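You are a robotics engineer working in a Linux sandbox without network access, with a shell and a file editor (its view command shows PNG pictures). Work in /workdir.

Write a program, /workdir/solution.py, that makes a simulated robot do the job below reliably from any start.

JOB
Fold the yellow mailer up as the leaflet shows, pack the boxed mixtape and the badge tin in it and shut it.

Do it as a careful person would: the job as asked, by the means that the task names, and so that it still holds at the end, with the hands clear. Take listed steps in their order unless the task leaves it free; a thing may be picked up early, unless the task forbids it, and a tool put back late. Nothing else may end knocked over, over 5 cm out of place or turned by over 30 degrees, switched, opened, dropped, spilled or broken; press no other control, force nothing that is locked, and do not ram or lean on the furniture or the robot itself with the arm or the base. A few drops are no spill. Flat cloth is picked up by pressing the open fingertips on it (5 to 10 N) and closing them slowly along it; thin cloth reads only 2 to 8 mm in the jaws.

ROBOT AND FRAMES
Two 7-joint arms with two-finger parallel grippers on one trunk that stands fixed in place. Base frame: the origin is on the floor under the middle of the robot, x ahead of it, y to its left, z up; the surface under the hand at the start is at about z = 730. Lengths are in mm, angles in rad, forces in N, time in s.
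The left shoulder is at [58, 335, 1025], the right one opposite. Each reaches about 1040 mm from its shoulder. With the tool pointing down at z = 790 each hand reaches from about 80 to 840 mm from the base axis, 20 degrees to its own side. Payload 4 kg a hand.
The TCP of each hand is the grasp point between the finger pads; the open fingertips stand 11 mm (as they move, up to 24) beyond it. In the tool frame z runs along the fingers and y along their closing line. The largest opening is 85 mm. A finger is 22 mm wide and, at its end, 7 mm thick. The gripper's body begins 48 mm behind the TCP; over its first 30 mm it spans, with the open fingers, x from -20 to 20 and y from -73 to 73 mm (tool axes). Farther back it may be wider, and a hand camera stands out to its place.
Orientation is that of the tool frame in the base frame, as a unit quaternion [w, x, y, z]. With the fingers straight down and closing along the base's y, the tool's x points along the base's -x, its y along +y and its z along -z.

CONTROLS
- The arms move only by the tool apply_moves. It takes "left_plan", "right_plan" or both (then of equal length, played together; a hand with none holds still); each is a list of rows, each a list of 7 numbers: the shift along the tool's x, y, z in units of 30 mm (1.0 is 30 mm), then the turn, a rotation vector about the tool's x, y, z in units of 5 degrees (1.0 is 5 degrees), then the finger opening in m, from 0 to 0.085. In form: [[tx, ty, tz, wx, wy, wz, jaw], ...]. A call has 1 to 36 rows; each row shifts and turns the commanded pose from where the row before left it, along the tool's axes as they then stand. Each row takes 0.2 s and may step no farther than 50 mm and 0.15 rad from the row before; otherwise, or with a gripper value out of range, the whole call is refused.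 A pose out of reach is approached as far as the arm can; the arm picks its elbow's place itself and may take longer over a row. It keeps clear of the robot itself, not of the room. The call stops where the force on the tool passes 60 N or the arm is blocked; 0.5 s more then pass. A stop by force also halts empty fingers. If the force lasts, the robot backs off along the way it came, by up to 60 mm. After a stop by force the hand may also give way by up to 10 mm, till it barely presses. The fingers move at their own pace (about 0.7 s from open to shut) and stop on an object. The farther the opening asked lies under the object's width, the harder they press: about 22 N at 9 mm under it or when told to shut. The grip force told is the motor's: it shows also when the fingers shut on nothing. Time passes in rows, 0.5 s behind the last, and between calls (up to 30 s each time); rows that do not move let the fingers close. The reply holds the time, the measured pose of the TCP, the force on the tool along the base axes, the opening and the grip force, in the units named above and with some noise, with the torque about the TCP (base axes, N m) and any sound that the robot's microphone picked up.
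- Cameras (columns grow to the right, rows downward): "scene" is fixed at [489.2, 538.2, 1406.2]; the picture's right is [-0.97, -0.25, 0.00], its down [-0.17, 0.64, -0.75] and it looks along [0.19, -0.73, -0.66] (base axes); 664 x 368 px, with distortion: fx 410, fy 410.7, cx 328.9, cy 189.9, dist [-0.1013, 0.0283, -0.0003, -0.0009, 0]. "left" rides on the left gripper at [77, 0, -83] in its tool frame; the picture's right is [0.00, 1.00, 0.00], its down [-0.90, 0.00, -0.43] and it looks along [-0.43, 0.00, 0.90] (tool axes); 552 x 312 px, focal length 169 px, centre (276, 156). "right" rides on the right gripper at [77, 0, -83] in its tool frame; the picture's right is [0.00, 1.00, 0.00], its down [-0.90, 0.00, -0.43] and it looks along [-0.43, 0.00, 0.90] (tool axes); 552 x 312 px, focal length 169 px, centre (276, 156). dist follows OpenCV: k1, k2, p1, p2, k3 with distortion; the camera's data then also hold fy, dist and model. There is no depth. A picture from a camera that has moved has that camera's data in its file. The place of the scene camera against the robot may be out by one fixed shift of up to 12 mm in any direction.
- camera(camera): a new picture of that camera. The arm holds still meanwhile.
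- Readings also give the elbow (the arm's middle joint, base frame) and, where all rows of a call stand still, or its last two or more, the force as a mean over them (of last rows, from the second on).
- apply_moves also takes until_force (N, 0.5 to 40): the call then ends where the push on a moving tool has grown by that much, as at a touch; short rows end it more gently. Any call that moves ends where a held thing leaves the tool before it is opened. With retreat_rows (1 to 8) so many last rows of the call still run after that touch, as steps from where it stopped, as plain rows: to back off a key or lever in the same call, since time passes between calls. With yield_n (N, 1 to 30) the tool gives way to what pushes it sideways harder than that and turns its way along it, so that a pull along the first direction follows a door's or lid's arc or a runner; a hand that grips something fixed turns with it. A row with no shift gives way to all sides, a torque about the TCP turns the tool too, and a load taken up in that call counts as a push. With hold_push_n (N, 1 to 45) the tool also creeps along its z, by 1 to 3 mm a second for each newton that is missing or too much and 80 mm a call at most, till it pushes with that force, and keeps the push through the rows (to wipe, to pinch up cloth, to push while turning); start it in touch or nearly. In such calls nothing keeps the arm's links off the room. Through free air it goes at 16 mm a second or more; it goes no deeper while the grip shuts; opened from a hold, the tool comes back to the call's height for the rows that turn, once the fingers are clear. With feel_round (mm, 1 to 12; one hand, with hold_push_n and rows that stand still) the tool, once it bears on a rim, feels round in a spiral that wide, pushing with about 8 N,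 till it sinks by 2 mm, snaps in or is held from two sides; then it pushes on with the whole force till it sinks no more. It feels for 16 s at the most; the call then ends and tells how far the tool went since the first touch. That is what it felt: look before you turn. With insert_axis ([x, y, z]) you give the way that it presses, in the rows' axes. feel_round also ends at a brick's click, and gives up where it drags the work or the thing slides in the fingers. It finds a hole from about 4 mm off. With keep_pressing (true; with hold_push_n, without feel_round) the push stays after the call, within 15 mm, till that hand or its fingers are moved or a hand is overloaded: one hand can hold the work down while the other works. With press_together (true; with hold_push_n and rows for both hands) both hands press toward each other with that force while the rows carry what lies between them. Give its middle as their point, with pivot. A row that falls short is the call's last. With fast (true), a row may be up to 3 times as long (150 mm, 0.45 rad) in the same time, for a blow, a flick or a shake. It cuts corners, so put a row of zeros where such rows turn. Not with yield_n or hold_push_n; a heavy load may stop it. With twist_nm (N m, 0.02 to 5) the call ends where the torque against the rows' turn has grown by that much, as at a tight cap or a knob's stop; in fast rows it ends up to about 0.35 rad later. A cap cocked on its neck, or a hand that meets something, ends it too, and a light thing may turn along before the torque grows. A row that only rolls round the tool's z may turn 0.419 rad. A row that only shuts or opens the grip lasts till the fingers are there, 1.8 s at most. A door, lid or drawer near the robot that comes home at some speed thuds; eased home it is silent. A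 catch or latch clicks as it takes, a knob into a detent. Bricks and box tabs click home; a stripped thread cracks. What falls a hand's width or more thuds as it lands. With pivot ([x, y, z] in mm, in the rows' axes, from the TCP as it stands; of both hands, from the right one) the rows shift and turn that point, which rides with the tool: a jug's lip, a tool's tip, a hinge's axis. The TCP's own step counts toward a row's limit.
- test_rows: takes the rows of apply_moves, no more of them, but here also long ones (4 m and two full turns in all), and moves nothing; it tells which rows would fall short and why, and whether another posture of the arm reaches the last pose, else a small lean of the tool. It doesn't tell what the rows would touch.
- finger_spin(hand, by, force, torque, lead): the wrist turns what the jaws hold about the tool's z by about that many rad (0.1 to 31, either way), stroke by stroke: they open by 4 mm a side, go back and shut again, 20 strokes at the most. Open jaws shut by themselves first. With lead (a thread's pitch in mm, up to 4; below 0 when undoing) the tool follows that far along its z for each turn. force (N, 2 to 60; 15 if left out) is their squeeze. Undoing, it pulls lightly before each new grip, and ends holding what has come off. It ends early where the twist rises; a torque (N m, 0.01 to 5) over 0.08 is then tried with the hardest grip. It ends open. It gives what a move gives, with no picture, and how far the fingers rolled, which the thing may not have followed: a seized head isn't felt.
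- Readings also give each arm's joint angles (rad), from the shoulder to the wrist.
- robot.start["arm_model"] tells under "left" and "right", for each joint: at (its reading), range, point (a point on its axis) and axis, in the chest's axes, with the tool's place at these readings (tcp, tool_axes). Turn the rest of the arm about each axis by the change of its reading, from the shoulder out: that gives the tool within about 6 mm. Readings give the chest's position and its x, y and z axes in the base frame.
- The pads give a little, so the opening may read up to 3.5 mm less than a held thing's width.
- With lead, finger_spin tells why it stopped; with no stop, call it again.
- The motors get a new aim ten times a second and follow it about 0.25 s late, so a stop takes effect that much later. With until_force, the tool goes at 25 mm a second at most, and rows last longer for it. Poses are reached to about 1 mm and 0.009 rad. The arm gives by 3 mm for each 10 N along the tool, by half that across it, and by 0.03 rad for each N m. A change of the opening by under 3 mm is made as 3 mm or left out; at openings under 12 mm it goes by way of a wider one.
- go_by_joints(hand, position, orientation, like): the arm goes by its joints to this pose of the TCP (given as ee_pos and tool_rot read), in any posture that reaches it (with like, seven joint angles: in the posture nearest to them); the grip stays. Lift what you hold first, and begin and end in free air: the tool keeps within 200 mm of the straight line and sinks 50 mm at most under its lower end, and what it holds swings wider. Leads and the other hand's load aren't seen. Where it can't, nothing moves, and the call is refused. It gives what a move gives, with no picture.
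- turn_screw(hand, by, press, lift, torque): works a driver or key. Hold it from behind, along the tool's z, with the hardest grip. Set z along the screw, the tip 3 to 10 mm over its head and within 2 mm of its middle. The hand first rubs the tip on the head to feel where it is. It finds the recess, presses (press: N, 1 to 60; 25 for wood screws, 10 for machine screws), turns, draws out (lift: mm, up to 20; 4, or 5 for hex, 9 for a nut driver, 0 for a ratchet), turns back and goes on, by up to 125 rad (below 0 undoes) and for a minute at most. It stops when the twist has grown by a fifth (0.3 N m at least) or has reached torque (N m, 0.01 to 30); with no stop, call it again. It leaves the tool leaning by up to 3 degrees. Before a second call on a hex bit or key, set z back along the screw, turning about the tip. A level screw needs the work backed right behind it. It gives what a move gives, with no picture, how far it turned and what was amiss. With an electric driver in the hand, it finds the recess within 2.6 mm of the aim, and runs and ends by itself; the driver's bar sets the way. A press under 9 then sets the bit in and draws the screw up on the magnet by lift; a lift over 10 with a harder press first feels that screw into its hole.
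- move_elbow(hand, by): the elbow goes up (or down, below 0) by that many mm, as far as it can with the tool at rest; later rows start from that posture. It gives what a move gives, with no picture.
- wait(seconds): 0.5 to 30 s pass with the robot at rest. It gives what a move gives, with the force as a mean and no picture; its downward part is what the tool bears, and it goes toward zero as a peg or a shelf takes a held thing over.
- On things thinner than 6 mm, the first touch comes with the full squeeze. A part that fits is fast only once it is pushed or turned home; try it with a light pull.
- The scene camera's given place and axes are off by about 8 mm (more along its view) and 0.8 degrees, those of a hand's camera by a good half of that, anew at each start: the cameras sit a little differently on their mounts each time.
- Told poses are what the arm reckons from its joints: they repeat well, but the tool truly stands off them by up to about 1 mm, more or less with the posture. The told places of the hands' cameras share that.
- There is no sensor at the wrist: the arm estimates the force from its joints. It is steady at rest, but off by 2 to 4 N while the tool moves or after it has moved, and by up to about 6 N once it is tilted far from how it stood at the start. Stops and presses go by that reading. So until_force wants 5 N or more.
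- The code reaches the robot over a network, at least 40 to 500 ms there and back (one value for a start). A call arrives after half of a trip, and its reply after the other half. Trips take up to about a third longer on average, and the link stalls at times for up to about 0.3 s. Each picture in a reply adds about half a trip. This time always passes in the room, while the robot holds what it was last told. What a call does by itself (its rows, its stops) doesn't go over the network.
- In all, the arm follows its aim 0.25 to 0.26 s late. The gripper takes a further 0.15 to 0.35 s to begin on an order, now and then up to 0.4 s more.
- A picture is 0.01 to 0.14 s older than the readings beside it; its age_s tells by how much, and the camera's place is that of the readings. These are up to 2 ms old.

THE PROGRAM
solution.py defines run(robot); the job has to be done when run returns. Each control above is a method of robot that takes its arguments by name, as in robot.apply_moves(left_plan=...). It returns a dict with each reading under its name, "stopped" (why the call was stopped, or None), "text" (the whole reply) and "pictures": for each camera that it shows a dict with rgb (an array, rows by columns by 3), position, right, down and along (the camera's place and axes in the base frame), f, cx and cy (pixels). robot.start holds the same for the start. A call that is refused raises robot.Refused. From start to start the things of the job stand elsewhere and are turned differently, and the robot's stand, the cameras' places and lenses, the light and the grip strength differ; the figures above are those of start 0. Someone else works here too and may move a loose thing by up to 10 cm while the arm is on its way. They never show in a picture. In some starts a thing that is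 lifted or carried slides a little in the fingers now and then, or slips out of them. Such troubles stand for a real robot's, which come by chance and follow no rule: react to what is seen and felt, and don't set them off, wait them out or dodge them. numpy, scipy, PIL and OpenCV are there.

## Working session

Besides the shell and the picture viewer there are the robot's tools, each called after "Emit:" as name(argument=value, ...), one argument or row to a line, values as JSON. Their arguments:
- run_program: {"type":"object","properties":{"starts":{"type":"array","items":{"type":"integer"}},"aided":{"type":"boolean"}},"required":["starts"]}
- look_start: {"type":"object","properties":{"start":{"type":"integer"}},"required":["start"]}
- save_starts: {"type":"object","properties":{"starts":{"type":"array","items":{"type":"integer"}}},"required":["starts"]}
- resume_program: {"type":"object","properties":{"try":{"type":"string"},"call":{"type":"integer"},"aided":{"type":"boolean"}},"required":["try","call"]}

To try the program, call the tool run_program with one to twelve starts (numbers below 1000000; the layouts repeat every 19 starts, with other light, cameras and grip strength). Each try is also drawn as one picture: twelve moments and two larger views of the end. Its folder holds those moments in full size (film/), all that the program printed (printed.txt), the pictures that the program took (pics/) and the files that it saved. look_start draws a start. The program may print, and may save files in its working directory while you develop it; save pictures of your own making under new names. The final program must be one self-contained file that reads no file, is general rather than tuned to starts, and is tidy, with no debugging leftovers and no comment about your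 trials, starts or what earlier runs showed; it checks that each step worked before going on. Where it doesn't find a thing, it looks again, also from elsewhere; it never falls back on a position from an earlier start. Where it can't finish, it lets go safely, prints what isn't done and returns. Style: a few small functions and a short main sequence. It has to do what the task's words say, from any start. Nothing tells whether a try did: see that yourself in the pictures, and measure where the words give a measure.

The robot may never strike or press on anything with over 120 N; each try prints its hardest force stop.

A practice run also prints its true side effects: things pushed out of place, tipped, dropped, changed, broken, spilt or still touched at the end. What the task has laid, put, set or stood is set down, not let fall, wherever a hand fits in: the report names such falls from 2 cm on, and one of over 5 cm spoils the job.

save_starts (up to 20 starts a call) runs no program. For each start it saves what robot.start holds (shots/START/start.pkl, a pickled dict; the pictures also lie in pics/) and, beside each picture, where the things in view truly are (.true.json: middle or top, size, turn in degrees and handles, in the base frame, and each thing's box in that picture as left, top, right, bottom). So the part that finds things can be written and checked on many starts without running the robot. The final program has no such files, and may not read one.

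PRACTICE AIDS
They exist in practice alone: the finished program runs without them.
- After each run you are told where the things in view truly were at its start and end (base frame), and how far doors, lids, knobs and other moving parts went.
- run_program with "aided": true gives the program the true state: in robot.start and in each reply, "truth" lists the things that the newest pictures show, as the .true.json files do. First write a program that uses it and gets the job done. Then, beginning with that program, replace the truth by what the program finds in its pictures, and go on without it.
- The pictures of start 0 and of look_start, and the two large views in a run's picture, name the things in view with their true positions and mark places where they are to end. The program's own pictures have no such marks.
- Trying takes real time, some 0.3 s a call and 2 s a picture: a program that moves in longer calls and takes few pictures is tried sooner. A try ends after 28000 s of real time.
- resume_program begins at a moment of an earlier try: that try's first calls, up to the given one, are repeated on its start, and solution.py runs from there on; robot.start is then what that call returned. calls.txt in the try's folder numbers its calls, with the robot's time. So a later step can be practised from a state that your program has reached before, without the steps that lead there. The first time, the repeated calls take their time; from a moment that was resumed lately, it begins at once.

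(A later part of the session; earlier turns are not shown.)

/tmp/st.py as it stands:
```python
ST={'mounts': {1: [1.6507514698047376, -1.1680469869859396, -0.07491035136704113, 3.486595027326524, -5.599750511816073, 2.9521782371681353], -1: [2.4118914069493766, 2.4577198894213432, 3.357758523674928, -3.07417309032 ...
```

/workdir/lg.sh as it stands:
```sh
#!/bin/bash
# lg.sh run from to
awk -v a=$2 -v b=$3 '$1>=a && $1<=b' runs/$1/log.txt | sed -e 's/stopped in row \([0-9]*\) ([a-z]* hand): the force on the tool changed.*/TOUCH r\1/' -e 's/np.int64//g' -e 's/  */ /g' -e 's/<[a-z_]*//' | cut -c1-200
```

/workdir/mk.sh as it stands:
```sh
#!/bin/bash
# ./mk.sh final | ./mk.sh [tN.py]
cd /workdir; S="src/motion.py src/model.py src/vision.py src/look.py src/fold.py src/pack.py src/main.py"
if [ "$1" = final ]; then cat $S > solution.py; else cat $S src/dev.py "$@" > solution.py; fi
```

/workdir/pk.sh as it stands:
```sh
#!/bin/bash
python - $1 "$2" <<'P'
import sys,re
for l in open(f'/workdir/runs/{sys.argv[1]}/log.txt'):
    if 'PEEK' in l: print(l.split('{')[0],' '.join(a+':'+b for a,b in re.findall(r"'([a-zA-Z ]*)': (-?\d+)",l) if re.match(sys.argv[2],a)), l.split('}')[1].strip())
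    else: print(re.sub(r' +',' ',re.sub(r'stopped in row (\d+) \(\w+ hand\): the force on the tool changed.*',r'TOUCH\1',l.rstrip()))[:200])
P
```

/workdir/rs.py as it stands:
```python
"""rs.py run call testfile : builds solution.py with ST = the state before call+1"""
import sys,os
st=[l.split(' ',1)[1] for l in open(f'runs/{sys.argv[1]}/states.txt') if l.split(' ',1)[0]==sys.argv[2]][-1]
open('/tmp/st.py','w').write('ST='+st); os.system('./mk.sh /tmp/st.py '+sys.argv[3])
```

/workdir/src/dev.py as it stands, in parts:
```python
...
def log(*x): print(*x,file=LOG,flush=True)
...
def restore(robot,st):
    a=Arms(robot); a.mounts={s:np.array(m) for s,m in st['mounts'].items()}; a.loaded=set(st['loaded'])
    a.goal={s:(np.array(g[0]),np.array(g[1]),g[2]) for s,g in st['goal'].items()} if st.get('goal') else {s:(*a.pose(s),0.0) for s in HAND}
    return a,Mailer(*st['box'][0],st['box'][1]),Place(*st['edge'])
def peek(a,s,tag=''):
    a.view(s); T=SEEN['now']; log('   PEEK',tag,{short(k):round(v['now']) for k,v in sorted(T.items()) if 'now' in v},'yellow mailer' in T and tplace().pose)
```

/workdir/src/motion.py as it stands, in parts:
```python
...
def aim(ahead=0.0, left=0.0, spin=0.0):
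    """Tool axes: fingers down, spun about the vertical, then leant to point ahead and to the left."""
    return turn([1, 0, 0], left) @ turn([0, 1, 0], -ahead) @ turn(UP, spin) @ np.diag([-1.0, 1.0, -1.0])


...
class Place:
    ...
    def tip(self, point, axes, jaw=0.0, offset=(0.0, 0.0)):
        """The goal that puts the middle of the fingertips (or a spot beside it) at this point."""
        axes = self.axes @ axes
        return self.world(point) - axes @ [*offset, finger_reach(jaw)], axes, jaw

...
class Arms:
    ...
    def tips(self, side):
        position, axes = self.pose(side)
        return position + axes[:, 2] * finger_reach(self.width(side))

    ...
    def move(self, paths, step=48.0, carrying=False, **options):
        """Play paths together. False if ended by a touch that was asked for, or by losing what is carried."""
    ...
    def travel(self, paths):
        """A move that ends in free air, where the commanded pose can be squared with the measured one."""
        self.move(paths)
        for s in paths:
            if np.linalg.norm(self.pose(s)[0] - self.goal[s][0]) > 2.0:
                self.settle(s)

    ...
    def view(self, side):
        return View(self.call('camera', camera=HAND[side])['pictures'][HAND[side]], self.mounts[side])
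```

Emit:
run_program(
  starts=[18,2,3,12],
  aided=true,
)

```text
start 18: the program ran to its end; ended at 422 s after 216 calls; force stops 0; side effects: none; picture: runs/048_start18/film.png
truly, at the start (base frame, mm): yellow mailer middle [628.0, 31.0, 731.0], turned -92.0 degrees; boxed mixtape middle [604.0, 289.0, 764.0], turned -55.0 degrees; yellow mailer inside top [632.0, 31.0, 733.0], turned -92.0 degrees; badge tin middle [822.0, -286.0, 740.0], turned -93.0 degrees; yellow mailer left front ear middle [557.0, 157.0, 731.0], turned to -0.0 degrees (shut 90.0, open 0.0); yellow mailer left wall top middle [634.0, 187.0, 731.0], turned to 0.0 degrees (shut 90.0, open 0.0); yellow mailer left inner wall middle [635.0, 214.0, 731.0], turned to 0.0 degrees (shut 90.0, open 0.0); yellow mailer left outer wall middle [633.0, 159.0, 731.0], turned to 0.0 degrees (shut 90.0, open 0.0); yellow mailer front wall middle [551.0, 34.0, 731.0], turned to 0.0 degrees (shut 90.0, open 0.0); yellow mailer left back ear middle [708.0, 151.0, 731.0], turned to 0.0 degrees (shut 90.0, open 0.0); yellow mailer back wall middle [705.0, 28.0, 731.0], turned to -0.0 degrees (shut 90.0, open 0.0); yellow mailer left lid wing middle [786.0, 135.0, 731.0], turned to 0.0 degrees (shut 90.0, open 0.0); yellow mailer right front ear middle [548.0, -88.0, 731.0], turned to -0.0 degrees (shut 90.0, open 0.0)
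truly, at the end (base frame, mm): yellow mailer middle [558.0, 7.0, 731.0], turned -89.0 degrees; yellow mailer left wall top middle [556.0, 107.0, 780.0], turned to 91.8 degrees (shut 90.0, open 0.0); yellow mailer left lid wing middle [553.0, 98.0, 776.0], turned to 91.4 degrees (shut 90.0, open 0.0); yellow mailer right wall top middle [560.0, -94.0, 780.0], turned to 92.5 degrees (shut 90.0, open 0.0); yellow mailer left outer wall middle [556.0, 110.0, 756.0], turned to 89.4 degrees (shut 90.0, open 0.0); yellow mailer right lid wing middle [556.0, -82.0, 776.0], turned to 102.5 degrees (shut 90.0, open 0.0); yellow mailer right outer wall middle [560.0, -97.0, 756.0], turned to 89.4 degrees (shut 90.0, open 0.0); yellow mailer lid middle [560.0, 7.0, 793.0], turned to 74.8 degrees (shut 90.0, open 0.0); yellow mailer tuck flap middle [509.0, 6.0, 783.0], turned to 100.6 degrees (shut 90.0, open 0.0); yellow mailer front wall middle [505.0, 6.0, 756.0], turned to 89.4 degrees (shut 90.0, open 0.0); yellow mailer back wall middle [610.0, 7.0, 756.0], turned to 91.5 degrees (shut 90.0, open 0.0)
truly, parts that move: yellow mailer left front ear turns from 90 (shut) to 0 (open) degrees: -0 at the start, -68.3 to 168 on the way, 89.4 at the end; yellow mailer left wall top turns from 90 (shut) to 0 (open) degrees: 0 at the start, 0 to 93.8 on the way, 91.8 at the end; yellow mailer left inner wall turns from 90 (shut) to 0 (open) degrees: 0 at the start, 0 to 109.2 on the way, 87.4 at the end; yellow mailer left outer wall turns from 90 (shut) to 0 (open) degrees: 0 at the start, 0 to 90.6 on the way, 89.4 at the end; yellow mailer front wall turns from 90 (shut) to 0 (open) degrees: 0 at the start, -1.1 to 157.6 on the way, 89.4 at the end; yellow mailer left back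 ear turns from 90 (shut) to 0 (open) degrees: 0 at the start, -46.4 to 160.5 on the way, 89.5 at the end; yellow mailer back wall turns from 90 (shut) to 0 (open) degrees: -0 at the start, -0.5 to 152.4 on the way, 91.5 at the end; yellow mailer left lid wing turns from 90 (shut) to 0 (open) degrees: 0 at the start, -3.9 to 172 on the way, 91.4 at the end

start 2: the program ran to its end; ended at 416 s after 201 calls; force stops 1, the hardest at 64 N; side effects: none; picture: runs/048_start2/film.png
truly, at the start (base frame, mm): yellow mailer middle [594.0, -140.0, 731.0], turned -111.0 degrees; boxed mixtape middle [813.0, 123.0, 764.0], turned -87.0 degrees; yellow mailer inside top [598.0, -141.0, 733.0], turned -111.0 degrees; badge tin middle [763.0, -424.0, 740.0], turned -53.0 degrees
truly, at the end (base frame, mm): yellow mailer middle [498.0, 8.0, 731.0], turned -64.0 degrees; boxed mixtape middle [484.0, 38.0, 741.0], turned -63.0 degrees; yellow mailer inside top [501.0, 10.0, 733.0], turned -64.0 degrees; badge tin middle [521.0, -42.0, 743.0], turned -28.0 degrees; yellow mailer left lid wing middle [480.0, 102.0, 829.0], turned to 89.1 degrees (shut 90.0, open 0.0); yellow mailer right lid wing middle [560.0, -60.0, 829.0], turned to 102.7 degrees (shut 90.0, open 0.0); yellow mailer right wall top middle [558.0, -115.0, 771.0], turned to 49.1 degrees (shut 90.0, open 0.0); yellow mailer tuck flap middle [510.0, 14.0, 884.0], turned to 69.2 degrees (shut 90.0, open 0.0); yellow mailer right inner wall middle [547.0, -93.0, 778.0], turned to 74.2 degrees (shut 90.0, open 0.0); yellow mailer left wall top middle [453.0, 98.0, 780.0], turned to 91.9 degrees (shut 90.0, open 0.0); yellow mailer lid middle [536.0, 27.0, 831.0], turned to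 9.4 degrees (shut 90.0, open 0.0); yellow mailer right front ear middle [515.0, -95.0, 755.0], turned to 89.2 degrees (shut 90.0, open 0.0); yellow mailer right outer wall middle [551.0, -100.0, 749.0], turned to 46.4 degrees (shut 90.0, open 0.0); yellow mailer left outer wall middle [452.0, 101.0, 756.0], turned to 89.4 degrees (shut 90.0, open 0.0); yellow mailer left inner wall middle [455.0, 94.0, 756.0], turned to 87.2 degrees (shut 90.0, open 0.0); yellow mailer right back ear middle [569.0, -70.0, 754.0], turned to 86.5 degrees (shut 90.0, open 0.0)
truly, parts that move: yellow mailer left front ear turns from 90 (shut) to 0 (open) degrees: -0 at the start, -64.3 to 169.1 on the way, 89.4 at the end; yellow mailer left inner wall turns from 90 (shut) to 0 (open) degrees: 0 at the start, 0 to 109.1 on the way, 87.2 at the end; yellow mailer left wall top turns from 90 (shut) to 0 (open) degrees: 0 at the start, 0 to 93.4 on the way, 91.9 at the end; yellow mailer left outer wall turns from 90 (shut) to 0 (open) degrees: 0 at the start, 0 to 90.6 on the way, 89.4 at the end; yellow mailer front wall turns from 90 (shut) to 0 (open) degrees: 0 at the start, -0.9 to 156.5 on the way, 89.3 at the end; yellow mailer left back ear turns from 90 (shut) to 0 (open) degrees: 0 at the start, -46.9 to 158.5 on the way, 89.4 at the end; yellow mailer right front ear turns from 90 (shut) to 0 (open) degrees: -0 at the start, -64.3 to 166.4 on the way, 89.2 at the end; yellow mailer right outer wall turns from 90 (shut) to 0 (open) degrees: 0 at the start, 0 to 90.5 on the way, 46.4 at the end
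Stopped: stopped in row 22 (left hand): the force on the tool passed its limit at 64 N (the readings are from after the stop); the commanded pose is now the measured one. Not done: shut the mailer.

start 3: the program ran to its end; ended at 376 s after 199 calls; force stops 1, the hardest at 64 N; side effects: none; picture: runs/048_start3/film.png
truly, at the start (base frame, mm): yellow mailer middle [634.0, 4.0, 731.0], turned -110.0 degrees; boxed mixtape middle [691.0, 276.0, 764.0], turned -58.0 degrees; yellow mailer inside top [638.0, 2.0, 733.0], turned -110.0 degrees; badge tin middle [747.0, -341.0, 740.0], turned -85.0 degrees
truly, at the end (base frame, mm): yellow mailer middle [497.0, 8.0, 731.0], turned -65.0 degrees; boxed mixtape middle [485.0, 34.0, 741.0], turned -64.0 degrees; yellow mailer inside top [501.0, 9.0, 733.0], turned -65.0 degrees; badge tin middle [521.0, -41.0, 743.0], turned -59.0 degrees; yellow mailer left lid wing middle [480.0, 102.0, 828.0], turned to 88.5 degrees (shut 90.0, open 0.0); yellow mailer right lid wing middle [558.0, -62.0, 829.0], turned to 102.4 degrees (shut 90.0, open 0.0); yellow mailer right wall top middle [555.0, -116.0, 771.0], turned to 48.3 degrees (shut 90.0, open 0.0); yellow mailer right inner wall middle [545.0, -94.0, 778.0], turned to 75.0 degrees (shut 90.0, open 0.0); yellow mailer left wall top middle [455.0, 98.0, 780.0], turned to 91.3 degrees (shut 90.0, open 0.0); yellow mailer tuck flap middle [508.0, 12.0, 884.0], turned to 69.9 degrees (shut 90.0, open 0.0); yellow mailer right front ear middle [513.0, -96.0, 755.0], turned to 88.2 degrees (shut 90.0, open 0.0); yellow mailer lid middle [535.0, 25.0, 831.0], turned to 9.6 degrees (shut 90.0, open 0.0); yellow mailer right outer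 wall middle [548.0, -101.0, 750.0], turned to 46.8 degrees (shut 90.0, open 0.0); yellow mailer left outer wall middle [453.0, 101.0, 756.0], turned to 89.4 degrees (shut 90.0, open 0.0); yellow mailer right back ear middle [567.0, -72.0, 754.0], turned to 86.9 degrees (shut 90.0, open 0.0); yellow mailer back wall middle [544.0, 30.0, 756.0], turned to 91.1 degrees (shut 90.0, open 0.0)
truly, parts that move: yellow mailer left front ear turns from 90 (shut) to 0 (open) degrees: -0 at the start, -54.1 to 166.4 on the way, 89.4 at the end; yellow mailer front wall turns from 90 (shut) to 0 (open) degrees: 0 at the start, -0.8 to 153.4 on the way, 89.3 at the end; yellow mailer left outer wall turns from 90 (shut) to 0 (open) degrees: 0 at the start, 0 to 90.6 on the way, 89.4 at the end; yellow mailer left wall top turns from 90 (shut) to 0 (open) degrees: 0 at the start, 0 to 92.7 on the way, 91.3 at the end; yellow mailer left inner wall turns from 90 (shut) to 0 (open) degrees: 0 at the start, 0 to 108.5 on the way, 87.9 at the end; yellow mailer left back ear turns from 90 (shut) to 0 (open) degrees: 0 at the start, -46.6 to 160.8 on the way, 89.4 at the end; yellow mailer right front ear turns from 90 (shut) to 0 (open) degrees: -0 at the start, -54.1 to 165.7 on the way, 88.2 at the end; yellow mailer back wall turns from 90 (shut) to 0 (open) degrees: -0 at the start, -0.4 to 152.4 on the way, 91.1 at the end
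Stopped: stopped in row 22 (left hand): the force on the tool passed its limit at 64 N (the readings are from after the stop); the commanded pose is now the measured one. Not done: shut the mailer.

start 12: the program ran to its end; ended at 397 s after 216 calls; force stops 0; side effects: none; picture: runs/048_start12/film.png
truly, at the start (base frame, mm): yellow mailer middle [608.0, -48.0, 731.0], turned -109.0 degrees; boxed mixtape middle [788.0, 155.0, 764.0], turned -94.0 degrees; yellow mailer inside top [612.0, -49.0, 733.0], turned -109.0 degrees; badge tin middle [786.0, -362.0, 740.0], turned -113.0 degrees; yellow mailer right inner wall middle [548.0, -221.0, 731.0], turned to 0.0 degrees (shut 90.0, open 0.0); yellow mailer right wall top middle [557.0, -195.0, 731.0], turned to 0.0 degrees (shut 90.0, open 0.0); yellow mailer right outer wall middle [566.0, -169.0, 731.0], turned to 0.0 degrees (shut 90.0, open 0.0); yellow mailer right back ear middle [639.0, -189.0, 731.0], turned to 0.0 degrees (shut 90.0, open 0.0); yellow mailer right front ear middle [496.0, -138.0, 731.0], turned to -0.0 degrees (shut 90.0, open 0.0); yellow mailer right lid wing middle [717.0, -202.0, 731.0], turned to 0.0 degrees (shut 90.0, open 0.0); yellow mailer back wall middle [681.0, -74.0, 731.0], turned to -0.0 degrees (shut 90.0, open 0.0); yellow mailer front wall middle [536.0, -23.0, 731.0], turned to 0.0 degrees (shut 90.0, open 0.0); yellow mailer lid middle [752.0, -98.0, 731.0], turned to -0.0 degrees (shut 90.0, open 0.0)
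truly, at the end (base frame, mm): yellow mailer inside top [559.0, 6.0, 733.0], turned -90.0 degrees; yellow mailer left wall top middle [554.0, 106.0, 780.0], turned to 91.9 degrees (shut 90.0, open 0.0); yellow mailer right wall top middle [555.0, -94.0, 780.0], turned to 91.8 degrees (shut 90.0, open 0.0); yellow mailer left outer wall middle [554.0, 110.0, 756.0], turned to 89.4 degrees (shut 90.0, open 0.0); yellow mailer left lid wing middle [554.0, 98.0, 761.0], turned to 90.7 degrees (shut 90.0, open 0.0); yellow mailer left inner wall middle [554.0, 103.0, 756.0], turned to 87.2 degrees (shut 90.0, open 0.0); yellow mailer right outer wall middle [555.0, -97.0, 756.0], turned to 89.4 degrees (shut 90.0, open 0.0); yellow mailer right inner wall middle [555.0, -90.0, 756.0], turned to 87.4 degrees (shut 90.0, open 0.0); yellow mailer right lid wing middle [555.0, -82.0, 762.0], turned to 102.3 degrees (shut 90.0, open 0.0); yellow mailer lid middle [555.0, 6.0, 779.0], turned to 90.5 degrees (shut 90.0, open 0.0); yellow mailer tuck flap middle [505.0, 6.0, 756.0], turned to 89.0 degrees (shut 90.0, open 0.0); yellow mailer front wall middle [502.0, 6.0, 756.0], turned to 89.1 degrees (shut 90.0, open 0.0); yellow mailer back wall middle [607.0, 7.0, 756.0], turned to 91.3 degrees (shut 90.0, open 0.0)
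truly, parts that move: yellow mailer right inner wall turns from 90 (shut) to 0 (open) degrees: 0 at the start, 0 to 108 on the way, 87.4 at the end; yellow mailer right wall top turns from 90 (shut) to 0 (open) degrees: 0 at the start, 0 to 93.4 on the way, 91.8 at the end; yellow mailer right outer wall turns from 90 (shut) to 0 (open) degrees: 0 at the start, 0 to 90.6 on the way, 89.4 at the end; yellow mailer right back ear turns from 90 (shut) to 0 (open) degrees: 0 at the start, -50.9 to 160.8 on the way, 89.5 at the end; yellow mailer right front ear turns from 90 (shut) to 0 (open) degrees: -0 at the start, -61.9 to 165.9 on the way, 89.4 at the end; yellow mailer right lid wing turns from 90 (shut) to 0 (open) degrees: 0 at the start, 0 to 172 on the way, 102.3 at the end; yellow mailer back wall turns from 90 (shut) to 0 (open) degrees: -0 at the start, -0.4 to 152.4 on the way, 91.3 at the end; yellow mailer front wall turns from 90 (shut) to 0 (open) degrees: 0 at the start, -0.8 to 155.7 on the way, 89.1 at the end
```

```bash
cd /workdir; ./lg.sh 048_start3 126 200 | cut -c1-170; echo; ./lg.sh 048_start18 196 212; echo; ./lg.sh 048_start12 200 211
```

```text
126 262s inspect l z270 w0.0 F[ 1 -1 1] r z62 w49.9 F[ 0 -3 35] 
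127 BOX inspect [551.5 2.2 1.7] moved [-1.9 1.6 1.1] m0.908 err [-3.1 1.7 0.3] 
128 263s packed l z205 w0.0 F[-1 -2 1] r z62 w49.9 F[ 0 -2 34] 
129 THING packed mixtape (array([558.1, 31.6, 8.6]), False, '0.99') ('true', [557.0, 30.0, 741.0], 2.0, 180)
130 265s leave_wall l z205 w0.0 F[ 0 -1 1] r z103 w49.7 F[1 0 3] 
131 266s inspect l z205 w0.0 F[ 0 -1 0] r z206 w0.0 F[-1 1 1] 
133 BOX inspect None None None {'RBe': 86, 'RFe': 88, 'Rinner': 63, 'Rwall top': 50}
134 268s inspect l z270 w0.0 F[ 1 -1 0] r z271 w0.0 F[0 1 2] 
136 BOX inspect [552.1 1.9 1.8] moved [ 0.6 -0.3 0.1] m0.901 err [-2.6 1.3 0.4] 
137 271s hold_wall l z73 w49.7 F[ 0 -1 3] r z271 w0.0 F[1 1 1] 
138 272s hold_wall l z63 w49.7 F[-1 1 3] r z271 w0.0 F[0 1 0] TOUCH r5
139 274s hold_wall l z63 w49.7 F[-2 2 35] r z271 w0.0 F[0 1 0] 
140 275s inspect l z63 w49.9 F[-2 2 35] r z205 w0.0 F[0 0 1] 
141 BOX inspect [553.3 -0. 1.8] moved [ 1.2 -2. -0. ] m0.912 err [-1.1 -0.7 0.4] 
142 277s find l z63 w49.9 F[-2 2 35] r z221 w85.3 F[ 0 0 -1] 
143 THING find badge tin (array([ 744.8, -342.4, 0. ]), False, '0.98') ('true', [747.0, -341.0, 740.0], 5.0, 0)
144 279s approach l z63 w49.9 F[-1 2 35] r z110 w85.3 F[1 0 0] 
145 THING approach badge tin (array([ 746.4, -341.7, 0. ]), False, '0.99') ('true', [747.0, -341.0, 740.0], 5.0, 0)
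146 280s approach l z63 w49.9 F[-1 2 35] r z45 w85.3 F[0 0 0] 
147 THING approach badge tin (array([ 746.6, -341.6, 0. ]), False, '0.96') ('true', [747.0, -341.0, 740.0], 5.0, 0)
148 282s close_on l z63 w49.9 F[-1 2 35] r z21 w85.3 F[ 1 -1 0] 
149 284s close_on l z63 w49.9 F[-1 2 35] r z12 w49.7 F[1 1 2] 
150 285s close_on l z63 w49.9 F[-1 2 35] r z25 w49.7 F[ 1 0 -1] 
151 289s put_in l z63 w49.9 F[-1 2 36] r z57 w49.7 F[-1 0 -2] 
152 291s put_in l z63 w49.9 F[-1 2 35] r z18 w49.7 F[ 0 0 -1] 
153 292s put_in l z63 w49.9 F[-1 2 35] r z18 w49.7 F[-1 0 -1] 
154 294s put_in l z63 w49.9 F[-1 2 36] r z19 w56.4 F[ 0 0 -1] 
155 296s put_in l z63 w49.9 F[-1 2 36] r z109 w56.4 F[0 0 0] 
156 298s inspect l z63 w49.9 F[-1 2 36] r z204 w0.0 F[0 2 1] 
157 BOX inspect [551.6 -0.9 1.7] moved [-1.6 -0.9 -0.1] m0.925 err [-2.6 -0.9 0.5] 
158 298s packed l z63 w49.9 F[-1 2 36] r z204 w0.0 F[1 1 1] 
159 THING packed badge tin (array([558.1, -53.8, 0. ]), False, '0.98') ('true', [559.0, -55.0, 743.0], 8.0, 0)
160 300s leave_wall l z103 w49.7 F[1 0 2] r z204 w0.0 F[0 1 1] 
161 302s inspect l z205 w0.0 F[ 1 -1 2] r z205 w0.0 F[1 1 2] 
163 BOX inspect None None None {'Router': 47}
164 304s inspect l z270 w0.0 F[ 0 -1 1] r z270 w0.0 F[1 1 0] 
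166 BOX inspect [551.6 0.6 1.8] moved [-0.1 1.5 0.1] m0.905 err [-2.4 0.6 0.7] 
167 307s grip_lid l z270 w0.0 F[ 0 -2 2] r z190 w70.7 F[1 0 0] 
168 309s grip_lid l z270 w0.0 F[ 0 -2 2] r z136 w2.9 F[ 0 0 -1] 
169 312s pinch_wing l z112 w43.9 F[-1 0 4] r z136 w2.9 F[1 1 0] 
170 315s pinch_wing l z112 w8.1 F[-1 1 1] r z136 w2.9 F[ 1 -2 1] 
171 317s leave_wing l z125 w49.9 F[0 0 2] r z136 w2.9 F[ 0 -1 0] 
172 321s leave_lid l z125 w49.9 F[ 0 -1 2] r z215 w0.0 F[ 1 1 -2] 
173 322s inspect l z205 w0.0 F[ 0 -1 0] r z204 w0.0 F[1 2 1] 
175 BOX inspect [549.4 -1. 2.5] moved [-2.2 -1.6 0.7] m0.941 err [-3. -0.9 0.5] {'Lwing': 89}
176 326s grip_lid l z190 w69.9 F[ 0 0 -1] r z204 w0.0 F[0 1 0] 
177 328s grip_lid l z136 w2.9 F[-2 -1 -1] r z204 w0.0 F[0 1 1] 
178 331s pinch_wing l z136 w2.9 F[-1 -1 -1] r z112 w44.5 F[1 0 2] 
179 334s pinch_wing l z136 w3.1 F[-4 2 -2] r z112 w6.0 F[ 3 -2 2] 
180 337s fold_right_wing_and_tuck l z184 w0.0 F[ 0 0 -1] r z112 w6.0 F[1 0 2] 
181 340s fold_right_wing_and_tuck l z135 w0.0 F[-2 -1 7] r z112 w6.0 F[0 0 2] 
182 342s fold_right_wing_and_tuck l z205 w0.0 F[-1 -1 -1] r z112 w6.0 F[1 0 3] 
183 343s leave_wing l z205 w0.0 F[-1 -1 0] r z125 w50.4 F[0 0 2] 
184 345s inspect l z206 w0.0 F[ 0 -1 0] r z204 w0.0 F[0 0 0] 
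186 BOX inspect [543.4 5.5 3. ] moved [-6. 6.5 0.5] m0.938 err [-3. 0.4 0.5] {'Rwing': 104, 'tuck flap': 70}
187 348s hold_wall l z206 w0.0 F[ 0 -2 0] r z73 w49.9 F[0 0 3] 
188 350s hold_wall l z206 w0.0 F[ 0 -2 0] r z62 w49.9 F[0 0 4] TOUCH r5
189 351s hold_wall l z206 w0.0 F[ 0 -2 0] r z62 w50.4 F[-2 -2 36] 
190 353s inspect l z205 w0.0 F[-1 1 1] r z62 w50.4 F[-2 -2 36] 
191 BOX inspect [543.6 6.4 2.8] moved [ 0.3 0.9 -0.2] m0.967 err [-2.7 0.6 0.2] {'back': 90, 'Rinner': 70, 'Rwall top': 55}
192 355s shut_lid l z147 w35.9 F[ 0 0 -1] r z62 w50.4 F[-2 -2 36] 
193 360s shut_lid l z107 w41.1 F[2 2 7] r z61 w50.4 F[ 0 -1 6] stopped in row 22 (left hand): the force on the tool passed its limit at 64 N (the readings are from after 
194 367s stand_clear l z114 w55.9 F[-1 1 6] r z61 w50.4 F[-2 -1 6] 
195 368s stand_clear l z205 w52.0 F[0 0 0] r z61 w50.4 F[ 0 -2 6] 
196 370s stand_clear l z261 w85.3 F[-2 -1 0] r z61 w50.4 F[ 0 -3 7] 
197 372s stand_clear l z260 w85.3 F[-1 0 0] r z62 w60.1 F[0 0 4] 
198 373s stand_clear l z260 w85.3 F[-1 0 0] r z226 w60.1 F[1 0 3] 
199 376s stand_clear l z260 w85.3 F[-1 -1 1] r z260 w85.3 F[ 0 1 -1] 

196 BOX inspect [557.5 6.5 0.6] moved [-0.5 5.8 0.9] m0.963 err [-0.6 -0.2 0. ] {'Rwing': 103, 'tuck flap': 71}
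197 390s hold_wall l z205 w0.0 F[-2 1 -3] r z72 w50.4 F[ 1 -3 1] 
198 392s hold_wall l z205 w0.0 F[-2 0 -3] r z63 w50.4 F[ 2 -2 2] TOUCH r5
199 394s hold_wall l z206 w0.0 F[-2 0 -3] r z62 w50.4 F[-1 -2 36] 
200 395s inspect l z206 w0.0 F[-1 1 -1] r z62 w50.4 F[ 0 -2 36] 
201 BOX inspect [557.6 7. 0.7] moved [0.2 0.6 0.1] m0.969 err [-0.6 0.5 0.2] {'back': 90}
202 398s shut_lid l z147 w35.9 F[ 0 -2 -2] r z62 w50.4 F[ 0 -2 36] 
203 403s shut_lid l z69 w38.5 F[-6 0 6] r z62 w49.9 F[ 0 -2 36] 
204 405s shut_lid l z65 w35.9 F[-2 0 -1] r z62 w49.9 F[ 0 -1 36] stopped in row 4 (left hand): the held thing left the tool; the commanded pose is now the measured one 
205 407s shut_lid l z62 w41.1 F[ 2 5 25] r z62 w50.4 F[ 0 -2 36] 
206 408s shut_lid l z113 w36.4 F[ 0 -2 -2] r z62 w50.4 F[ 0 -2 36] 
207 410s leave_wall l z114 w36.4 F[-1 -2 -2] r z102 w49.9 F[ 2 -2 0] 
208 413s inspect l z205 w0.0 F[-1 1 -1] r z206 w0.0 F[0 0 1] 
210 BOX inspect [556.5 6.1 0.9] moved [-1.2 -1. 0.2] m0.994 err [-1.4 -0.7 -0.2] {'tuck flap': 101}
211 415s stand_clear l z205 w9.9 F[-1 1 -1] r z206 w0.0 F[0 0 1] 
212 416s stand_clear l z210 w9.9 F[-1 -1 -2] r z206 w0.0 F[0 0 1] 

200 373s inspect l z205 w0.0 F[ 2 -2 0] r z62 w49.6 F[ 1 1 36] 
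201 BOX inspect [553.2 4.5 -0.4] moved [ 0.6 -1.1 -0.3] m0.963 err [-1.5 -1.6 -0.4] {'back': 90}
202 376s shut_lid l z147 w36.0 F[2 0 0] r z62 w49.6 F[ 1 1 36] 
203 381s shut_lid l z69 w37.2 F[-2 -1 8] r z63 w49.6 F[ 3 2 36] 
204 383s shut_lid l z65 w36.0 F[ 2 -2 0] r z63 w49.6 F[ 2 1 36] stopped in row 4 (left hand): the held thing left the tool; the commanded pose is now the measured one 
205 384s shut_lid l z44 w36.3 F[3 0 5] r z62 w49.6 F[ 3 1 36] 
206 385s shut_lid l z114 w36.0 F[ 2 -1 0] r z63 w49.6 F[ 2 1 36] 
207 386s leave_wall l z114 w36.0 F[ 1 -1 0] r z103 w49.6 F[2 0 0] 
208 388s inspect l z205 w0.0 F[ 2 0 -1] r z204 w0.0 F[ 3 -1 1] 
210 BOX inspect [552. 5. 0.2] moved [-1.2 0.6 0.5] m0.999 err [-2.7 -1.3 -0.1] {'tuck flap': 89}
211 390s stand_clear l z204 w9.9 F[2 0 0] r z204 w0.0 F[ 4 -1 2] 
```

```bash
cd /workdir && ./lg.sh 048_start3 64 125 | grep -v -E "approach|fold_ears|find" | cut -c1-170; echo; ./lg.sh 048_start2 66 140 | grep -E "BOX|fold_side|hold_wall|put_in"| cut -c1-170
```

```text
64 150s raise_side l z6 w0.0 F[-1 0 33] r z-18 w0.0 F[0 1 1] 
65 152s raise_side l z6 w0.0 F[-1 0 33] r z81 w0.0 F[1 0 1] 
66 158s fold_side_wall l z7 w0.0 F[-1 -1 32] r z18 w9.1 F[-2 -1 8] 
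67 159s fold_side_wall l z7 w0.0 F[-1 -1 32] r z18 w9.1 F[ 0 -2 -2] 
68 161s fold_side_wall l z7 w0.0 F[-1 -1 32] r z65 w23.9 F[ 1 0 -1] 
69 163s fold_side_wall l z7 w0.0 F[ 0 -1 32] r z54 w0.0 F[-7 -4 33] 
70 164s fold_side_wall l z7 w0.0 F[-1 -1 32] r z80 w0.0 F[ 1 0 -1] 
71 167s inspect l z7 w0.0 F[-1 -1 32] r z205 w0.0 F[1 0 2] 
72 BOX inspect [513.9 -4. -0.1] moved [-0.3 -0.7 0. ] m0.998 err [-1.5 0.1 0. ] {'RBe': 90, 'Rinner': 109}
73 169s leave_floor l z62 w0.0 F[ 0 -1 2] r z205 w0.0 F[0 1 1] 
74 173s hold_floor l z61 w0.0 F[ 0 -1 2] r z14 w0.0 F[0 0 0] 
75 174s hold_floor l z61 w0.0 F[ 0 -1 2] r z6 w0.0 F[1 1 1] TOUCH r4
76 176s hold_floor l z62 w0.0 F[-1 -1 2] r z5 w0.0 F[-5 -3 30] 
77 179s inspect l z205 w0.0 F[1 0 0] r z5 w0.0 F[-4 -2 30] 
78 BOX inspect [513.3 -3. -0.1] moved [-0.7 0.9 0. ] m0.990 err [-1.1 1.4 0.2] {'RBe': 87, 'Rinner': 72, 'Router': 47, 'Rwall top': 52}
83 195s inspect l z206 w0.0 F[-1 0 0] r z5 w0.0 F[-3 -2 29] 
84 BOX inspect [513.8 -2.5 -0.1] moved [0.5 0.6 0. ] m0.988 err [-0.9 1.2 0.3] {'LBe': 86, 'LFe': 89}
85 197s raise_side l z-18 w0.0 F[-1 0 2] r z5 w0.0 F[-3 -2 29] 
86 199s raise_side l z81 w0.0 F[0 0 1] r z5 w0.0 F[-3 -2 29] 
87 205s fold_side_wall l z19 w9.6 F[-1 0 10] r z5 w0.0 F[-2 -3 28] 
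88 206s fold_side_wall l z19 w9.6 F[ 2 -2 -1] r z5 w0.0 F[-2 -3 29] 
89 208s fold_side_wall l z64 w23.9 F[ 0 -1 1] r z5 w0.0 F[-2 -2 27] 
90 210s fold_side_wall l z51 w0.0 F[-8 4 29] r z5 w0.0 F[-1 -3 30] [('heard', 'click, click')]
91 211s fold_side_wall l z80 w0.0 F[ 2 -2 1] r z5 w0.0 F[-2 -3 30] 
92 214s inspect l z205 w0.0 F[0 0 2] r z5 w0.0 F[-2 -3 30] 
93 BOX inspect [514.7 -2.2 -0.3] moved [ 0.9 0.3 -0.2] m0.989 err [-1. 1. 0.3] {'LBe': 89, 'Linner': 88, 'Lwall top': 92, 'RBe': 84, 'RFe': 86}
94 216s leave_floor l z205 w0.0 F[-1 -1 0] r z57 w0.0 F[1 1 0] 
95 219s inspect l z204 w0.0 F[-1 -1 -1] r z204 w0.0 F[1 0 1] 
97 BOX inspect [ 501.9 -121.5 5.8] moved [ -12.8 -119.3 6. ] m0.970 err [-0.2 1.8 -0.3] {'Rinner': 63, 'Router': 40, 'Rwall top': 49}
98 223s grip_lid l z190 w69.9 F[ 1 -1 0] r z204 w0.0 F[1 1 1] 
99 225s grip_lid l z135 w2.9 F[1 2 0] r z204 w0.0 F[1 1 1] 
100 227s slide_tray l z134 w2.9 F[-1 -1 0] r z204 w0.0 F[1 1 1] 
101 230s leave_lid l z215 w0.0 F[ 0 -1 0] r z204 w0.0 F[1 0 1] 
102 232s inspect l z204 w0.0 F[-1 -1 1] r z204 w0.0 F[1 2 3] 
104 BOX inspect [554.1 -0.4 0.9] moved [-1.6 -0.4 0.5] m0.934 err [-2.2 0.5 0.6] {'Louter': 89}
105 234s hold_wall l z204 w0.0 F[0 0 1] r z71 w49.7 F[-1 -1 3] 
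106 236s hold_wall l z204 w0.0 F[0 0 1] r z63 w49.7 F[0 0 4] TOUCH r5
107 238s hold_wall l z204 w0.0 F[-1 0 1] r z62 w49.9 F[-1 -3 35] 
108 238s inspect l z205 w0.0 F[ 0 -1 2] r z62 w49.9 F[-1 -2 35] 
109 BOX inspect [553.4 0.6 0.5] moved [-0.8 1. -0.3] m0.939 err [-3. 1.3 0.2] {'Rinner': 70, 'Router': 43, 'Rwall top': 55}
116 245s close_on l z14 w85.3 F[-2 1 0] r z62 w49.9 F[ 0 -2 35] 
117 248s close_on l z8 w69.2 F[-1 0 1] r z62 w49.9 F[ 0 -2 35] 
118 248s close_on l z22 w69.2 F[-1 -1 -1] r z62 w49.9 F[ 0 -2 35] 
119 253s put_in l z57 w69.2 F[-1 -1 -2] r z62 w49.9 F[ 0 -2 35] 
120 255s put_in l z21 w69.2 F[-3 0 4] r z62 w49.9 F[ 0 -2 35] 
121 256s put_in l z20 w69.2 F[-2 6 4] r z61 w49.9 F[ 0 -2 35] 
122 258s put_in l z20 w73.3 F[2 5 2] r z61 w49.9 F[ 0 -1 35] 
123 259s put_in l z116 w75.1 F[0 1 0] r z61 w49.9 F[ 1 -2 34] 
124 261s inspect l z205 w0.0 F[-1 0 1] r z61 w49.9 F[ 1 -2 35] 
125 BOX inspect None None None {'lid': -4, 'RBe': 98, 'RFe': 98}

66 168s fold_side_wall l z5 w0.0 F[-3 0 31] r z16 w9.1 F[-1 -2 5] 
67 169s fold_side_wall l z5 w0.0 F[-3 0 31] r z16 w9.1 F[ 1 -2 -6] 
68 172s fold_side_wall l z5 w0.0 F[-3 0 31] r z63 w24.0 F[0 1 0] 
69 174s fold_side_wall l z5 w0.0 F[-2 0 30] r z54 w0.0 F[-6 -4 35] 
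70 175s fold_side_wall l z5 w0.0 F[-3 0 31] r z79 w0.0 F[ 2 -1 0] 
72 BOX inspect [513.7 -4.2 -0.3] moved [ 0.4 -0.2 0.1] m0.997 err [-0.6 0.6 0.1] {'RBe': 90, 'Rinner': 109, 'Rwall top': 70}
78 BOX inspect [511.6 -4.6 -0.7] moved [-2.1 -0.4 -0.4] m0.989 err [-2. 0.8 0.1] {'RBe': 87, 'Rinner': 72, 'Router': 48, 'Rwall top': 51}
84 BOX inspect [512.2 -4.1 -0.7] moved [0.6 0.6 0.1] m0.990 err [-2.4 0.6 0.2] {'LBe': 85, 'LFe': 90}
87 219s fold_side_wall l z17 w9.1 F[ 0 -2 8] r z5 w0.0 F[-3 -1 29] 
88 220s fold_side_wall l z17 w9.1 F[ 3 -4 -3] r z5 w0.0 F[-3 -2 29] 
89 223s fold_side_wall l z64 w24.0 F[ 1 -1 1] r z5 w0.0 F[-3 -2 29] 
90 225s fold_side_wall l z52 w0.0 F[-8 4 32] r z5 w0.0 F[-2 -1 28] [('heard', 'click, click')]
91 226s fold_side_wall l z80 w0.0 F[ 0 -2 0] r z5 w0.0 F[-2 -2 29] 
93 BOX inspect [513.3 -3. -0.7] moved [ 1.2 1. -0. ] m0.989 err [-2.3 0.7 0.2] {'LBe': 89, 'Linner': 87, 'Lwall top': 92, 'RFe': 86}
97 BOX inspect [ 500.1 -121.9 5.6] moved [ -13.2 -118.8 6.2] m0.970 err [-1.5 2.3 0.4] {'Rinner': 64, 'Router': 40}
104 BOX inspect [553.2 -1.8 0.8] moved [-2.3 -1.8 0.7] m0.957 err [-3.2 0.1 0.6] {'Louter': 89}
105 252s hold_wall l z206 w0.0 F[-1 0 1] r z72 w49.6 F[ 2 2 -2] 
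106 254s hold_wall l z206 w0.0 F[-1 0 1] r z63 w49.6 F[2 2 1] TOUCH r4
107 256s hold_wall l z206 w0.0 F[-1 0 1] r z62 w49.9 F[-1 -1 34] 
109 BOX inspect [552.5 -1.4 0.2] moved [-0.6 0.4 -0.6] m0.979 err [-3.2 0.6 0.1] {'RFe': 90, 'Rinner': 70, 'Rwall top': 55}
119 273s put_in l z57 w68.8 F[ 0 0 -1] r z62 w49.6 F[ 2 0 35] 
120 275s put_in l z23 w68.8 F[ 1 -2 -2] r z62 w49.9 F[ 1 -1 35] TOUCH r8
121 277s put_in l z25 w72.3 F[ 3 -3 -2] r z62 w49.9 F[ 1 -1 35] 
122 278s put_in l z117 w74.9 F[ 0 -1 0] r z62 w49.9 F[ 2 1 34] 
124 BOX inspect [549.3 0.6 1.7] moved [-3.2 2. 1.5] m0.978 err [-3.4 0.3 -0.2] {'RBe': 100, 'RFe': 101}
130 BOX inspect [550.1 0.3 2.2] moved [ 0.8 -0.3 0.5] m0.961 err [-2.8 0.1 0.5] {'RBe': 86, 'RFe': 89, 'Rinner': 64, 'Rwall top': 50}
131 290s hold_wall l z73 w49.6 F[-2 0 0] r z204 w0.0 F[1 0 0] 
132 291s hold_wall l z62 w49.6 F[-3 0 3] r z204 w0.0 F[1 0 0] TOUCH r5
133 293s hold_wall l z62 w49.9 F[-4 4 34] r z204 w0.0 F[1 0 0] 
135 BOX inspect [550.7 0.4 1.9] moved [ 0.6 0.1 -0.3] m0.953 err [-2. 0.1 0.3] 
```

```bash
cd /workdir && cat > t12.py <<'E'
def run(robot):
    arms,box,edge=restore(robot,ST); side=-1
    def astride(height, opening=0,y=99.5):
        return box.tip((0, side * y, height), aim(ahead=8), opening)
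    peek(arms,1,'open')
    arms.move({side: [astride(z) for z in (62, 62, 62, 48, 42, 36, 36)]}); peek(arms,1,'press')
    for z in (33,30,27):
        arms.move({side:[astride(z)]*2}); peek(arms,1,z)
    for y in (102,105,99.5,97):
        arms.move({side:[astride(33,0,y)]*2}); peek(arms,1,y)
    arms.travel({side: [astride(80)]}); peek(arms,1,'end')
E
python rs.py 048_start3 68 t12.py
```

```text
(no output)
```

Emit:
resume_program(
  try="runs/048_start3",
  call=68,
  aided=true,
)

```text
start 3: the program ran to its end; ended at 171 s after 19 calls; force stops 0; side effects: tape mailer is still touched; picture: runs/049_start3/film.png
truly, at the start (base frame, mm): yellow mailer middle [634.0, 4.0, 731.0], turned -110.0 degrees; boxed mixtape middle [691.0, 276.0, 764.0], turned -58.0 degrees; yellow mailer inside top [638.0, 2.0, 733.0], turned -110.0 degrees; badge tin middle [747.0, -341.0, 740.0], turned -85.0 degrees
truly, at the end (base frame, mm): yellow mailer middle [516.0, -4.0, 731.0], turned -90.0 degrees; boxed mixtape middle [693.0, 385.0, 738.0], turned -90.0 degrees; yellow mailer inside top [520.0, -4.0, 733.0], turned -90.0 degrees; badge tin middle [747.0, -341.0, 740.0], turned -85.0 degrees; yellow mailer right inner wall middle [516.0, -113.0, 783.0], turned to 64.1 degrees (shut 90.0, open 0.0); yellow mailer left outer wall middle [516.0, 124.0, 732.0], turned to 0.1 degrees (shut 90.0, open 0.0); yellow mailer right lid wing middle [574.0, -114.0, 833.0], turned to 1.1 degrees (shut 90.0, open 0.0); yellow mailer right wall top middle [516.0, -137.0, 774.0], turned to 49.9 degrees (shut 90.0, open 0.0); yellow mailer left back ear middle [578.0, 117.0, 754.0], turned to -22.7 degrees (shut 90.0, open 0.0); yellow mailer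 back wall middle [570.0, -4.0, 756.0], turned to 86.0 degrees (shut 90.0, open 0.0); yellow mailer right front ear middle [484.0, -105.0, 756.0], turned to 87.9 degrees (shut 90.0, open 0.0); yellow mailer right outer wall middle [516.0, -123.0, 751.0], turned to 52.2 degrees (shut 90.0, open 0.0); yellow mailer right back ear middle [547.0, -106.0, 756.0], turned to 86.3 degrees (shut 90.0, open 0.0); yellow mailer left wall top middle [516.0, 152.0, 732.0], turned to 0.1 degrees (shut 90.0, open 0.0); yellow mailer left front ear middle [452.0, 116.0, 754.0], turned to -25.0 degrees (shut 90.0, open 0.0); yellow mailer front wall middle [462.0, -4.0, 756.0], turned to 86.3 degrees (shut 90.0, open 0.0)
truly, parts that move: yellow mailer left front ear turns from 90 (shut) to 0 (open) degrees: -0 at the start, -54.1 to -0 on the way, -25 at the end; yellow mailer front wall turns from 90 (shut) to 0 (open) degrees: 0 at the start, -0.8 to 153.4 on the way, 86.3 at the end; yellow mailer left outer wall turns from 90 (shut) to 0 (open) degrees: 0 at the start, 0 to 0.2 on the way, 0.1 at the end; yellow mailer left wall top turns from 90 (shut) to 0 (open) degrees: 0 at the start, 0 to 0.1 on the way, 0.1 at the end; yellow mailer left inner wall turns from 90 (shut) to 0 (open) degrees: 0 at the start, 0 to 0 on the way, 0 at the end; yellow mailer left back ear turns from 90 (shut) to 0 (open) degrees: 0 at the start, -46.6 to 0.9 on the way, -22.7 at the end; yellow mailer right front ear turns from 90 (shut) to 0 (open) degrees: -0 at the start, -54.1 to 165.7 on the way, 87.9 at the end; yellow mailer back wall turns from 90 (shut) to 0 (open) degrees: -0 at the start, -0.4 to 152.4 on the way, 86 at the end
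```

```bash
cd /workdir && ./pk.sh 049_start3 'R(inner|outer|wall)'; grep -h -E "fold_side_wall.* z5[0-9] w0" runs/04[148]*/log.txt | cut -c1-150
```

```text
   PEEK open  Rinner:109 Router:90 Rwall top:70 [515.4  -4.2  -0.2]
2 163s run<_run_code l z6 w0.0 F[ 0 -1 31] r z54 w0.0 F[-8 -4 33]
   PEEK press  Rinner:110 Router:90 Rwall top:69 [515.4  -4.2  -0.2]
4 164s run<_run_code l z6 w0.0 F[ 0 -1 31] r z54 w0.0 F[-9 -5 39]
   PEEK 33  Rinner:110 Router:90 Rwall top:69 [515.4  -4.2  -0.2]
6 165s run<_run_code l z6 w0.0 F[ 0 -1 31] r z54 w0.0 F[-10 -6 43]
   PEEK 30  Rinner:110 Router:90 Rwall top:69 [515.4  -4.2  -0.2]
8 166s run<_run_code l z6 w0.0 F[ 0 -1 31] r z54 w0.0 F[-11 -7 48]
   PEEK 27  Rinner:110 Router:90 Rwall top:69 [515.4  -4.2  -0.2]
10 167s run<_run_code l z6 w0.0 F[ 0 -1 31] r z54 w0.0 F[-8 -3 38]
   PEEK 102  Rinner:110 Router:90 Rwall top:69 [515.4  -4.2  -0.2]
12 168s run<_run_code l z6 w0.0 F[ 0 -1 31] r z54 w0.0 F[-7 1 37]
   PEEK 105  Rinner:108 Router:90 Rwall top:70 [515.6  -4.2  -0.2]
14 169s run<_run_code l z6 w0.0 F[ 0 -1 31] r z54 w0.0 F[-8 -6 39]
   PEEK 99.5  Rinner:110 Router:90 Rwall top:69 [515.8  -4.2   0. ]
16 170s run<_run_code l z6 w0.0 F[ 0 -1 31] r z54 w0.0 F[-8 -8 40]
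   PEEK 97  Rinner:110 Router:90 Rwall top:69 [515.8  -4.    0. ]
18 171s run<_run_code l z6 w0.0 F[ 0 -1 32] r z80 w0.0 F[ 0 2 -1]
   PEEK end  Rinner:64 Router:52 Rwall top:50 [515.8  -4.    0. ]
68 167s fold_side_wall<fold_tray l z7 w0.0 F[ 1  1 31] r z52 w0.0 F[-4 -4 28]  [('heard', 'click, click')]
88 219s fold_side_wall<fold_tray l z52 w0.0 F[-4  5 32] r z4 w0.0 F[-1 -2 28]  [('heard', 'click, click')]
68 176s fold_side_wall<fold_tray l z7 w0.0 F[ 0  2 31] r z52 w0.0 F[-6 -2 32]  [('heard', 'click, click')]
88 230s fold_side_wall<fold_tray l z52 w0.0 F[-5  4 30] r z5 w0.0 F[-1 -2 29]  [('heard', 'click, click')]
69 166s fold_side_wall<fold_tray l z7 w0.0 F[ 2  1 31] r z52 w0.0 F[-5 -2 31]  [('heard', 'click, click')]
90 215s fold_side_wall<fold_tray l z52 w0.0 F[-5  2 33] r z5 w0.0 F[-1 -3 29]  [('heard', 'click, click')]
69 164s fold_side_wall<fold_tray l z7 w0.0 F[-2  3 30] r z52 w0.0 F[-8 -4 32]  [('heard', 'click, click')]
90 216s fold_side_wall<fold_tray l z52 w0.0 F[-8  3 28] r z5 w0.0 F[ 0 -3 29]  [('heard', 'click, click')]
69 174s fold_side_wall<fold_tray l z5 w0.0 F[-2  0 30] r z54 w0.0 F[-6 -4 35]  
90 225s fold_side_wall<fold_tray l z52 w0.0 F[-8  4 32] r z5 w0.0 F[-2 -1 28]  [('heard', 'click, click')]
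69 163s fold_side_wall<fold_tray l z7 w0.0 F[ 0 -1 32] r z54 w0.0 F[-7 -4 33]  
90 210s fold_side_wall<fold_tray l z51 w0.0 F[-8  4 29] r z5 w0.0 F[-1 -3 30]  [('heard', 'click, click')]
```

```bash
cd /workdir && cat > t12.py <<'E'
def run(robot):
    arms,box,edge=restore(robot,ST); side=-1
    def astride(height, opening=0,y=99.5):
        return box.tip((0, side * y, height), aim(ahead=8), opening)
    def pk(t):
        arms.view(1); T=SEEN['now']; a=[T['yellow mailer right '+k]['now'] for k in('outer wall','wall top','inner wall')]; c=np.radians(np.cumsum(a))
        log('   ',t,a,'tab y %.2f z %.2f'%(103.2+np.cos(c)@[49.1,6.9,46.3],1.5+np.sin(c)@[49.1,6.9,46.3]))
    def press():
        arms.travel({side: [astride(16,24)]*3+[astride(64,24)]}); pk('open')
        arms.move({side: [astride(z) for z in (62, 62, 62, 48, 42, 36, 36)]}); pk('press')
        return arms.tips(side)[2]<783
    pk('start')
    arms.move({side:[astride(20,24)]+[astride(14)]*5}); pk('repinch')
    if press(): return
    arms.move({side:[astride(62),astride(62,24),astride(62,24),astride(20,24)]+[astride(20)]*4+[astride(26)]*2}); pk('lifted')
    arms.move({side:[astride(26,17)]*4}); pk('gap 17')
    arms.move({side:[astride(22,14),astride(19,11),astride(16,8),astride(13,5),astride(11,0),astride(11,0)]}); pk('down')
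    press()
E
python rs.py 048_start3 68 t12.py
```

```text
(no output)
```

Emit:
resume_program(
  try="runs/048_start3",
  call=68,
  aided=true,
)

```text
start 3: the program ran to its end; ended at 178 s after 17 calls; force stops 0; side effects: tape mailer is still touched; tape mailer right roll is still touched; picture: runs/050_start3/film.png
truly, at the start (base frame, mm): yellow mailer middle [634.0, 4.0, 731.0], turned -110.0 degrees; boxed mixtape middle [691.0, 276.0, 764.0], turned -58.0 degrees; yellow mailer inside top [638.0, 2.0, 733.0], turned -110.0 degrees; badge tin middle [747.0, -341.0, 740.0], turned -85.0 degrees
truly, at the end (base frame, mm): yellow mailer middle [515.0, -4.0, 731.0], turned -90.0 degrees; boxed mixtape middle [693.0, 385.0, 738.0], turned -90.0 degrees; yellow mailer inside top [519.0, -4.0, 733.0], turned -90.0 degrees; badge tin middle [747.0, -341.0, 740.0], turned -85.0 degrees; yellow mailer right wall top middle [515.0, -103.0, 780.0], turned to 93.7 degrees (shut 90.0, open 0.0); yellow mailer right inner wall middle [515.0, -101.0, 756.0], turned to 86.8 degrees (shut 90.0, open 0.0); yellow mailer right outer wall middle [515.0, -107.0, 756.0], turned to 90.5 degrees (shut 90.0, open 0.0); yellow mailer right front ear middle [484.0, -104.0, 756.0], turned to 90.1 degrees (shut 90.0, open 0.0); yellow mailer right back ear middle [546.0, -104.0, 756.0], turned to 90.1 degrees (shut 90.0, open 0.0); yellow mailer left outer wall middle [516.0, 124.0, 732.0], turned to 1.1 degrees (shut 90.0, open 0.0); yellow mailer right lid wing middle [572.0, -114.0, 833.0], turned to 1.1 degrees (shut 90.0, open 0.0); yellow mailer left back ear middle [578.0, 116.0, 754.0], turned to -22.7 degrees (shut 90.0,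 open 0.0); yellow mailer back wall middle [569.0, -4.0, 756.0], turned to 86.8 degrees (shut 90.0, open 0.0); yellow mailer left wall top middle [516.0, 152.0, 732.0], turned to 0.1 degrees (shut 90.0, open 0.0); yellow mailer left front ear middle [452.0, 116.0, 754.0], turned to -25.0 degrees (shut 90.0, open 0.0); yellow mailer front wall middle [461.0, -4.0, 756.0], turned to 87.0 degrees (shut 90.0, open 0.0)
truly, parts that move: yellow mailer right wall top turns from 90 (shut) to 0 (open) degrees: 69.6 at the start, 68.7 to 93.7 on the way, 93.7 at the end; yellow mailer right inner wall turns from 90 (shut) to 0 (open) degrees: 108.9 at the start, 86.8 to 110.7 on the way, 86.8 at the end; yellow mailer right outer wall turns from 90 (shut) to 0 (open) degrees: 89.8 at the start, 89.7 to 90.5 on the way, 90.5 at the end; yellow mailer left outer wall turns from 90 (shut) to 0 (open) degrees: 0.1 at the start, 0.1 to 1.1 on the way, 1.1 at the end; yellow mailer right lid wing turns from 90 (shut) to 0 (open) degrees: 1.1 at the start, 1.1 to 1.1 on the way, 1.1 at the end; yellow mailer right front ear turns from 90 (shut) to 0 (open) degrees: 89.5 at the start, 89.5 to 90.1 on the way, 90.1 at the end; yellow mailer left back ear turns from 90 (shut) to 0 (open) degrees: -22.7 at the start, -22.7 to -22.7 on the way, -22.7 at the end; yellow mailer right back ear turns from 90 (shut) to 0 (open) degrees: 89.5 at the start, 89.5 to 90.1 on the way, 90.1 at the end
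```

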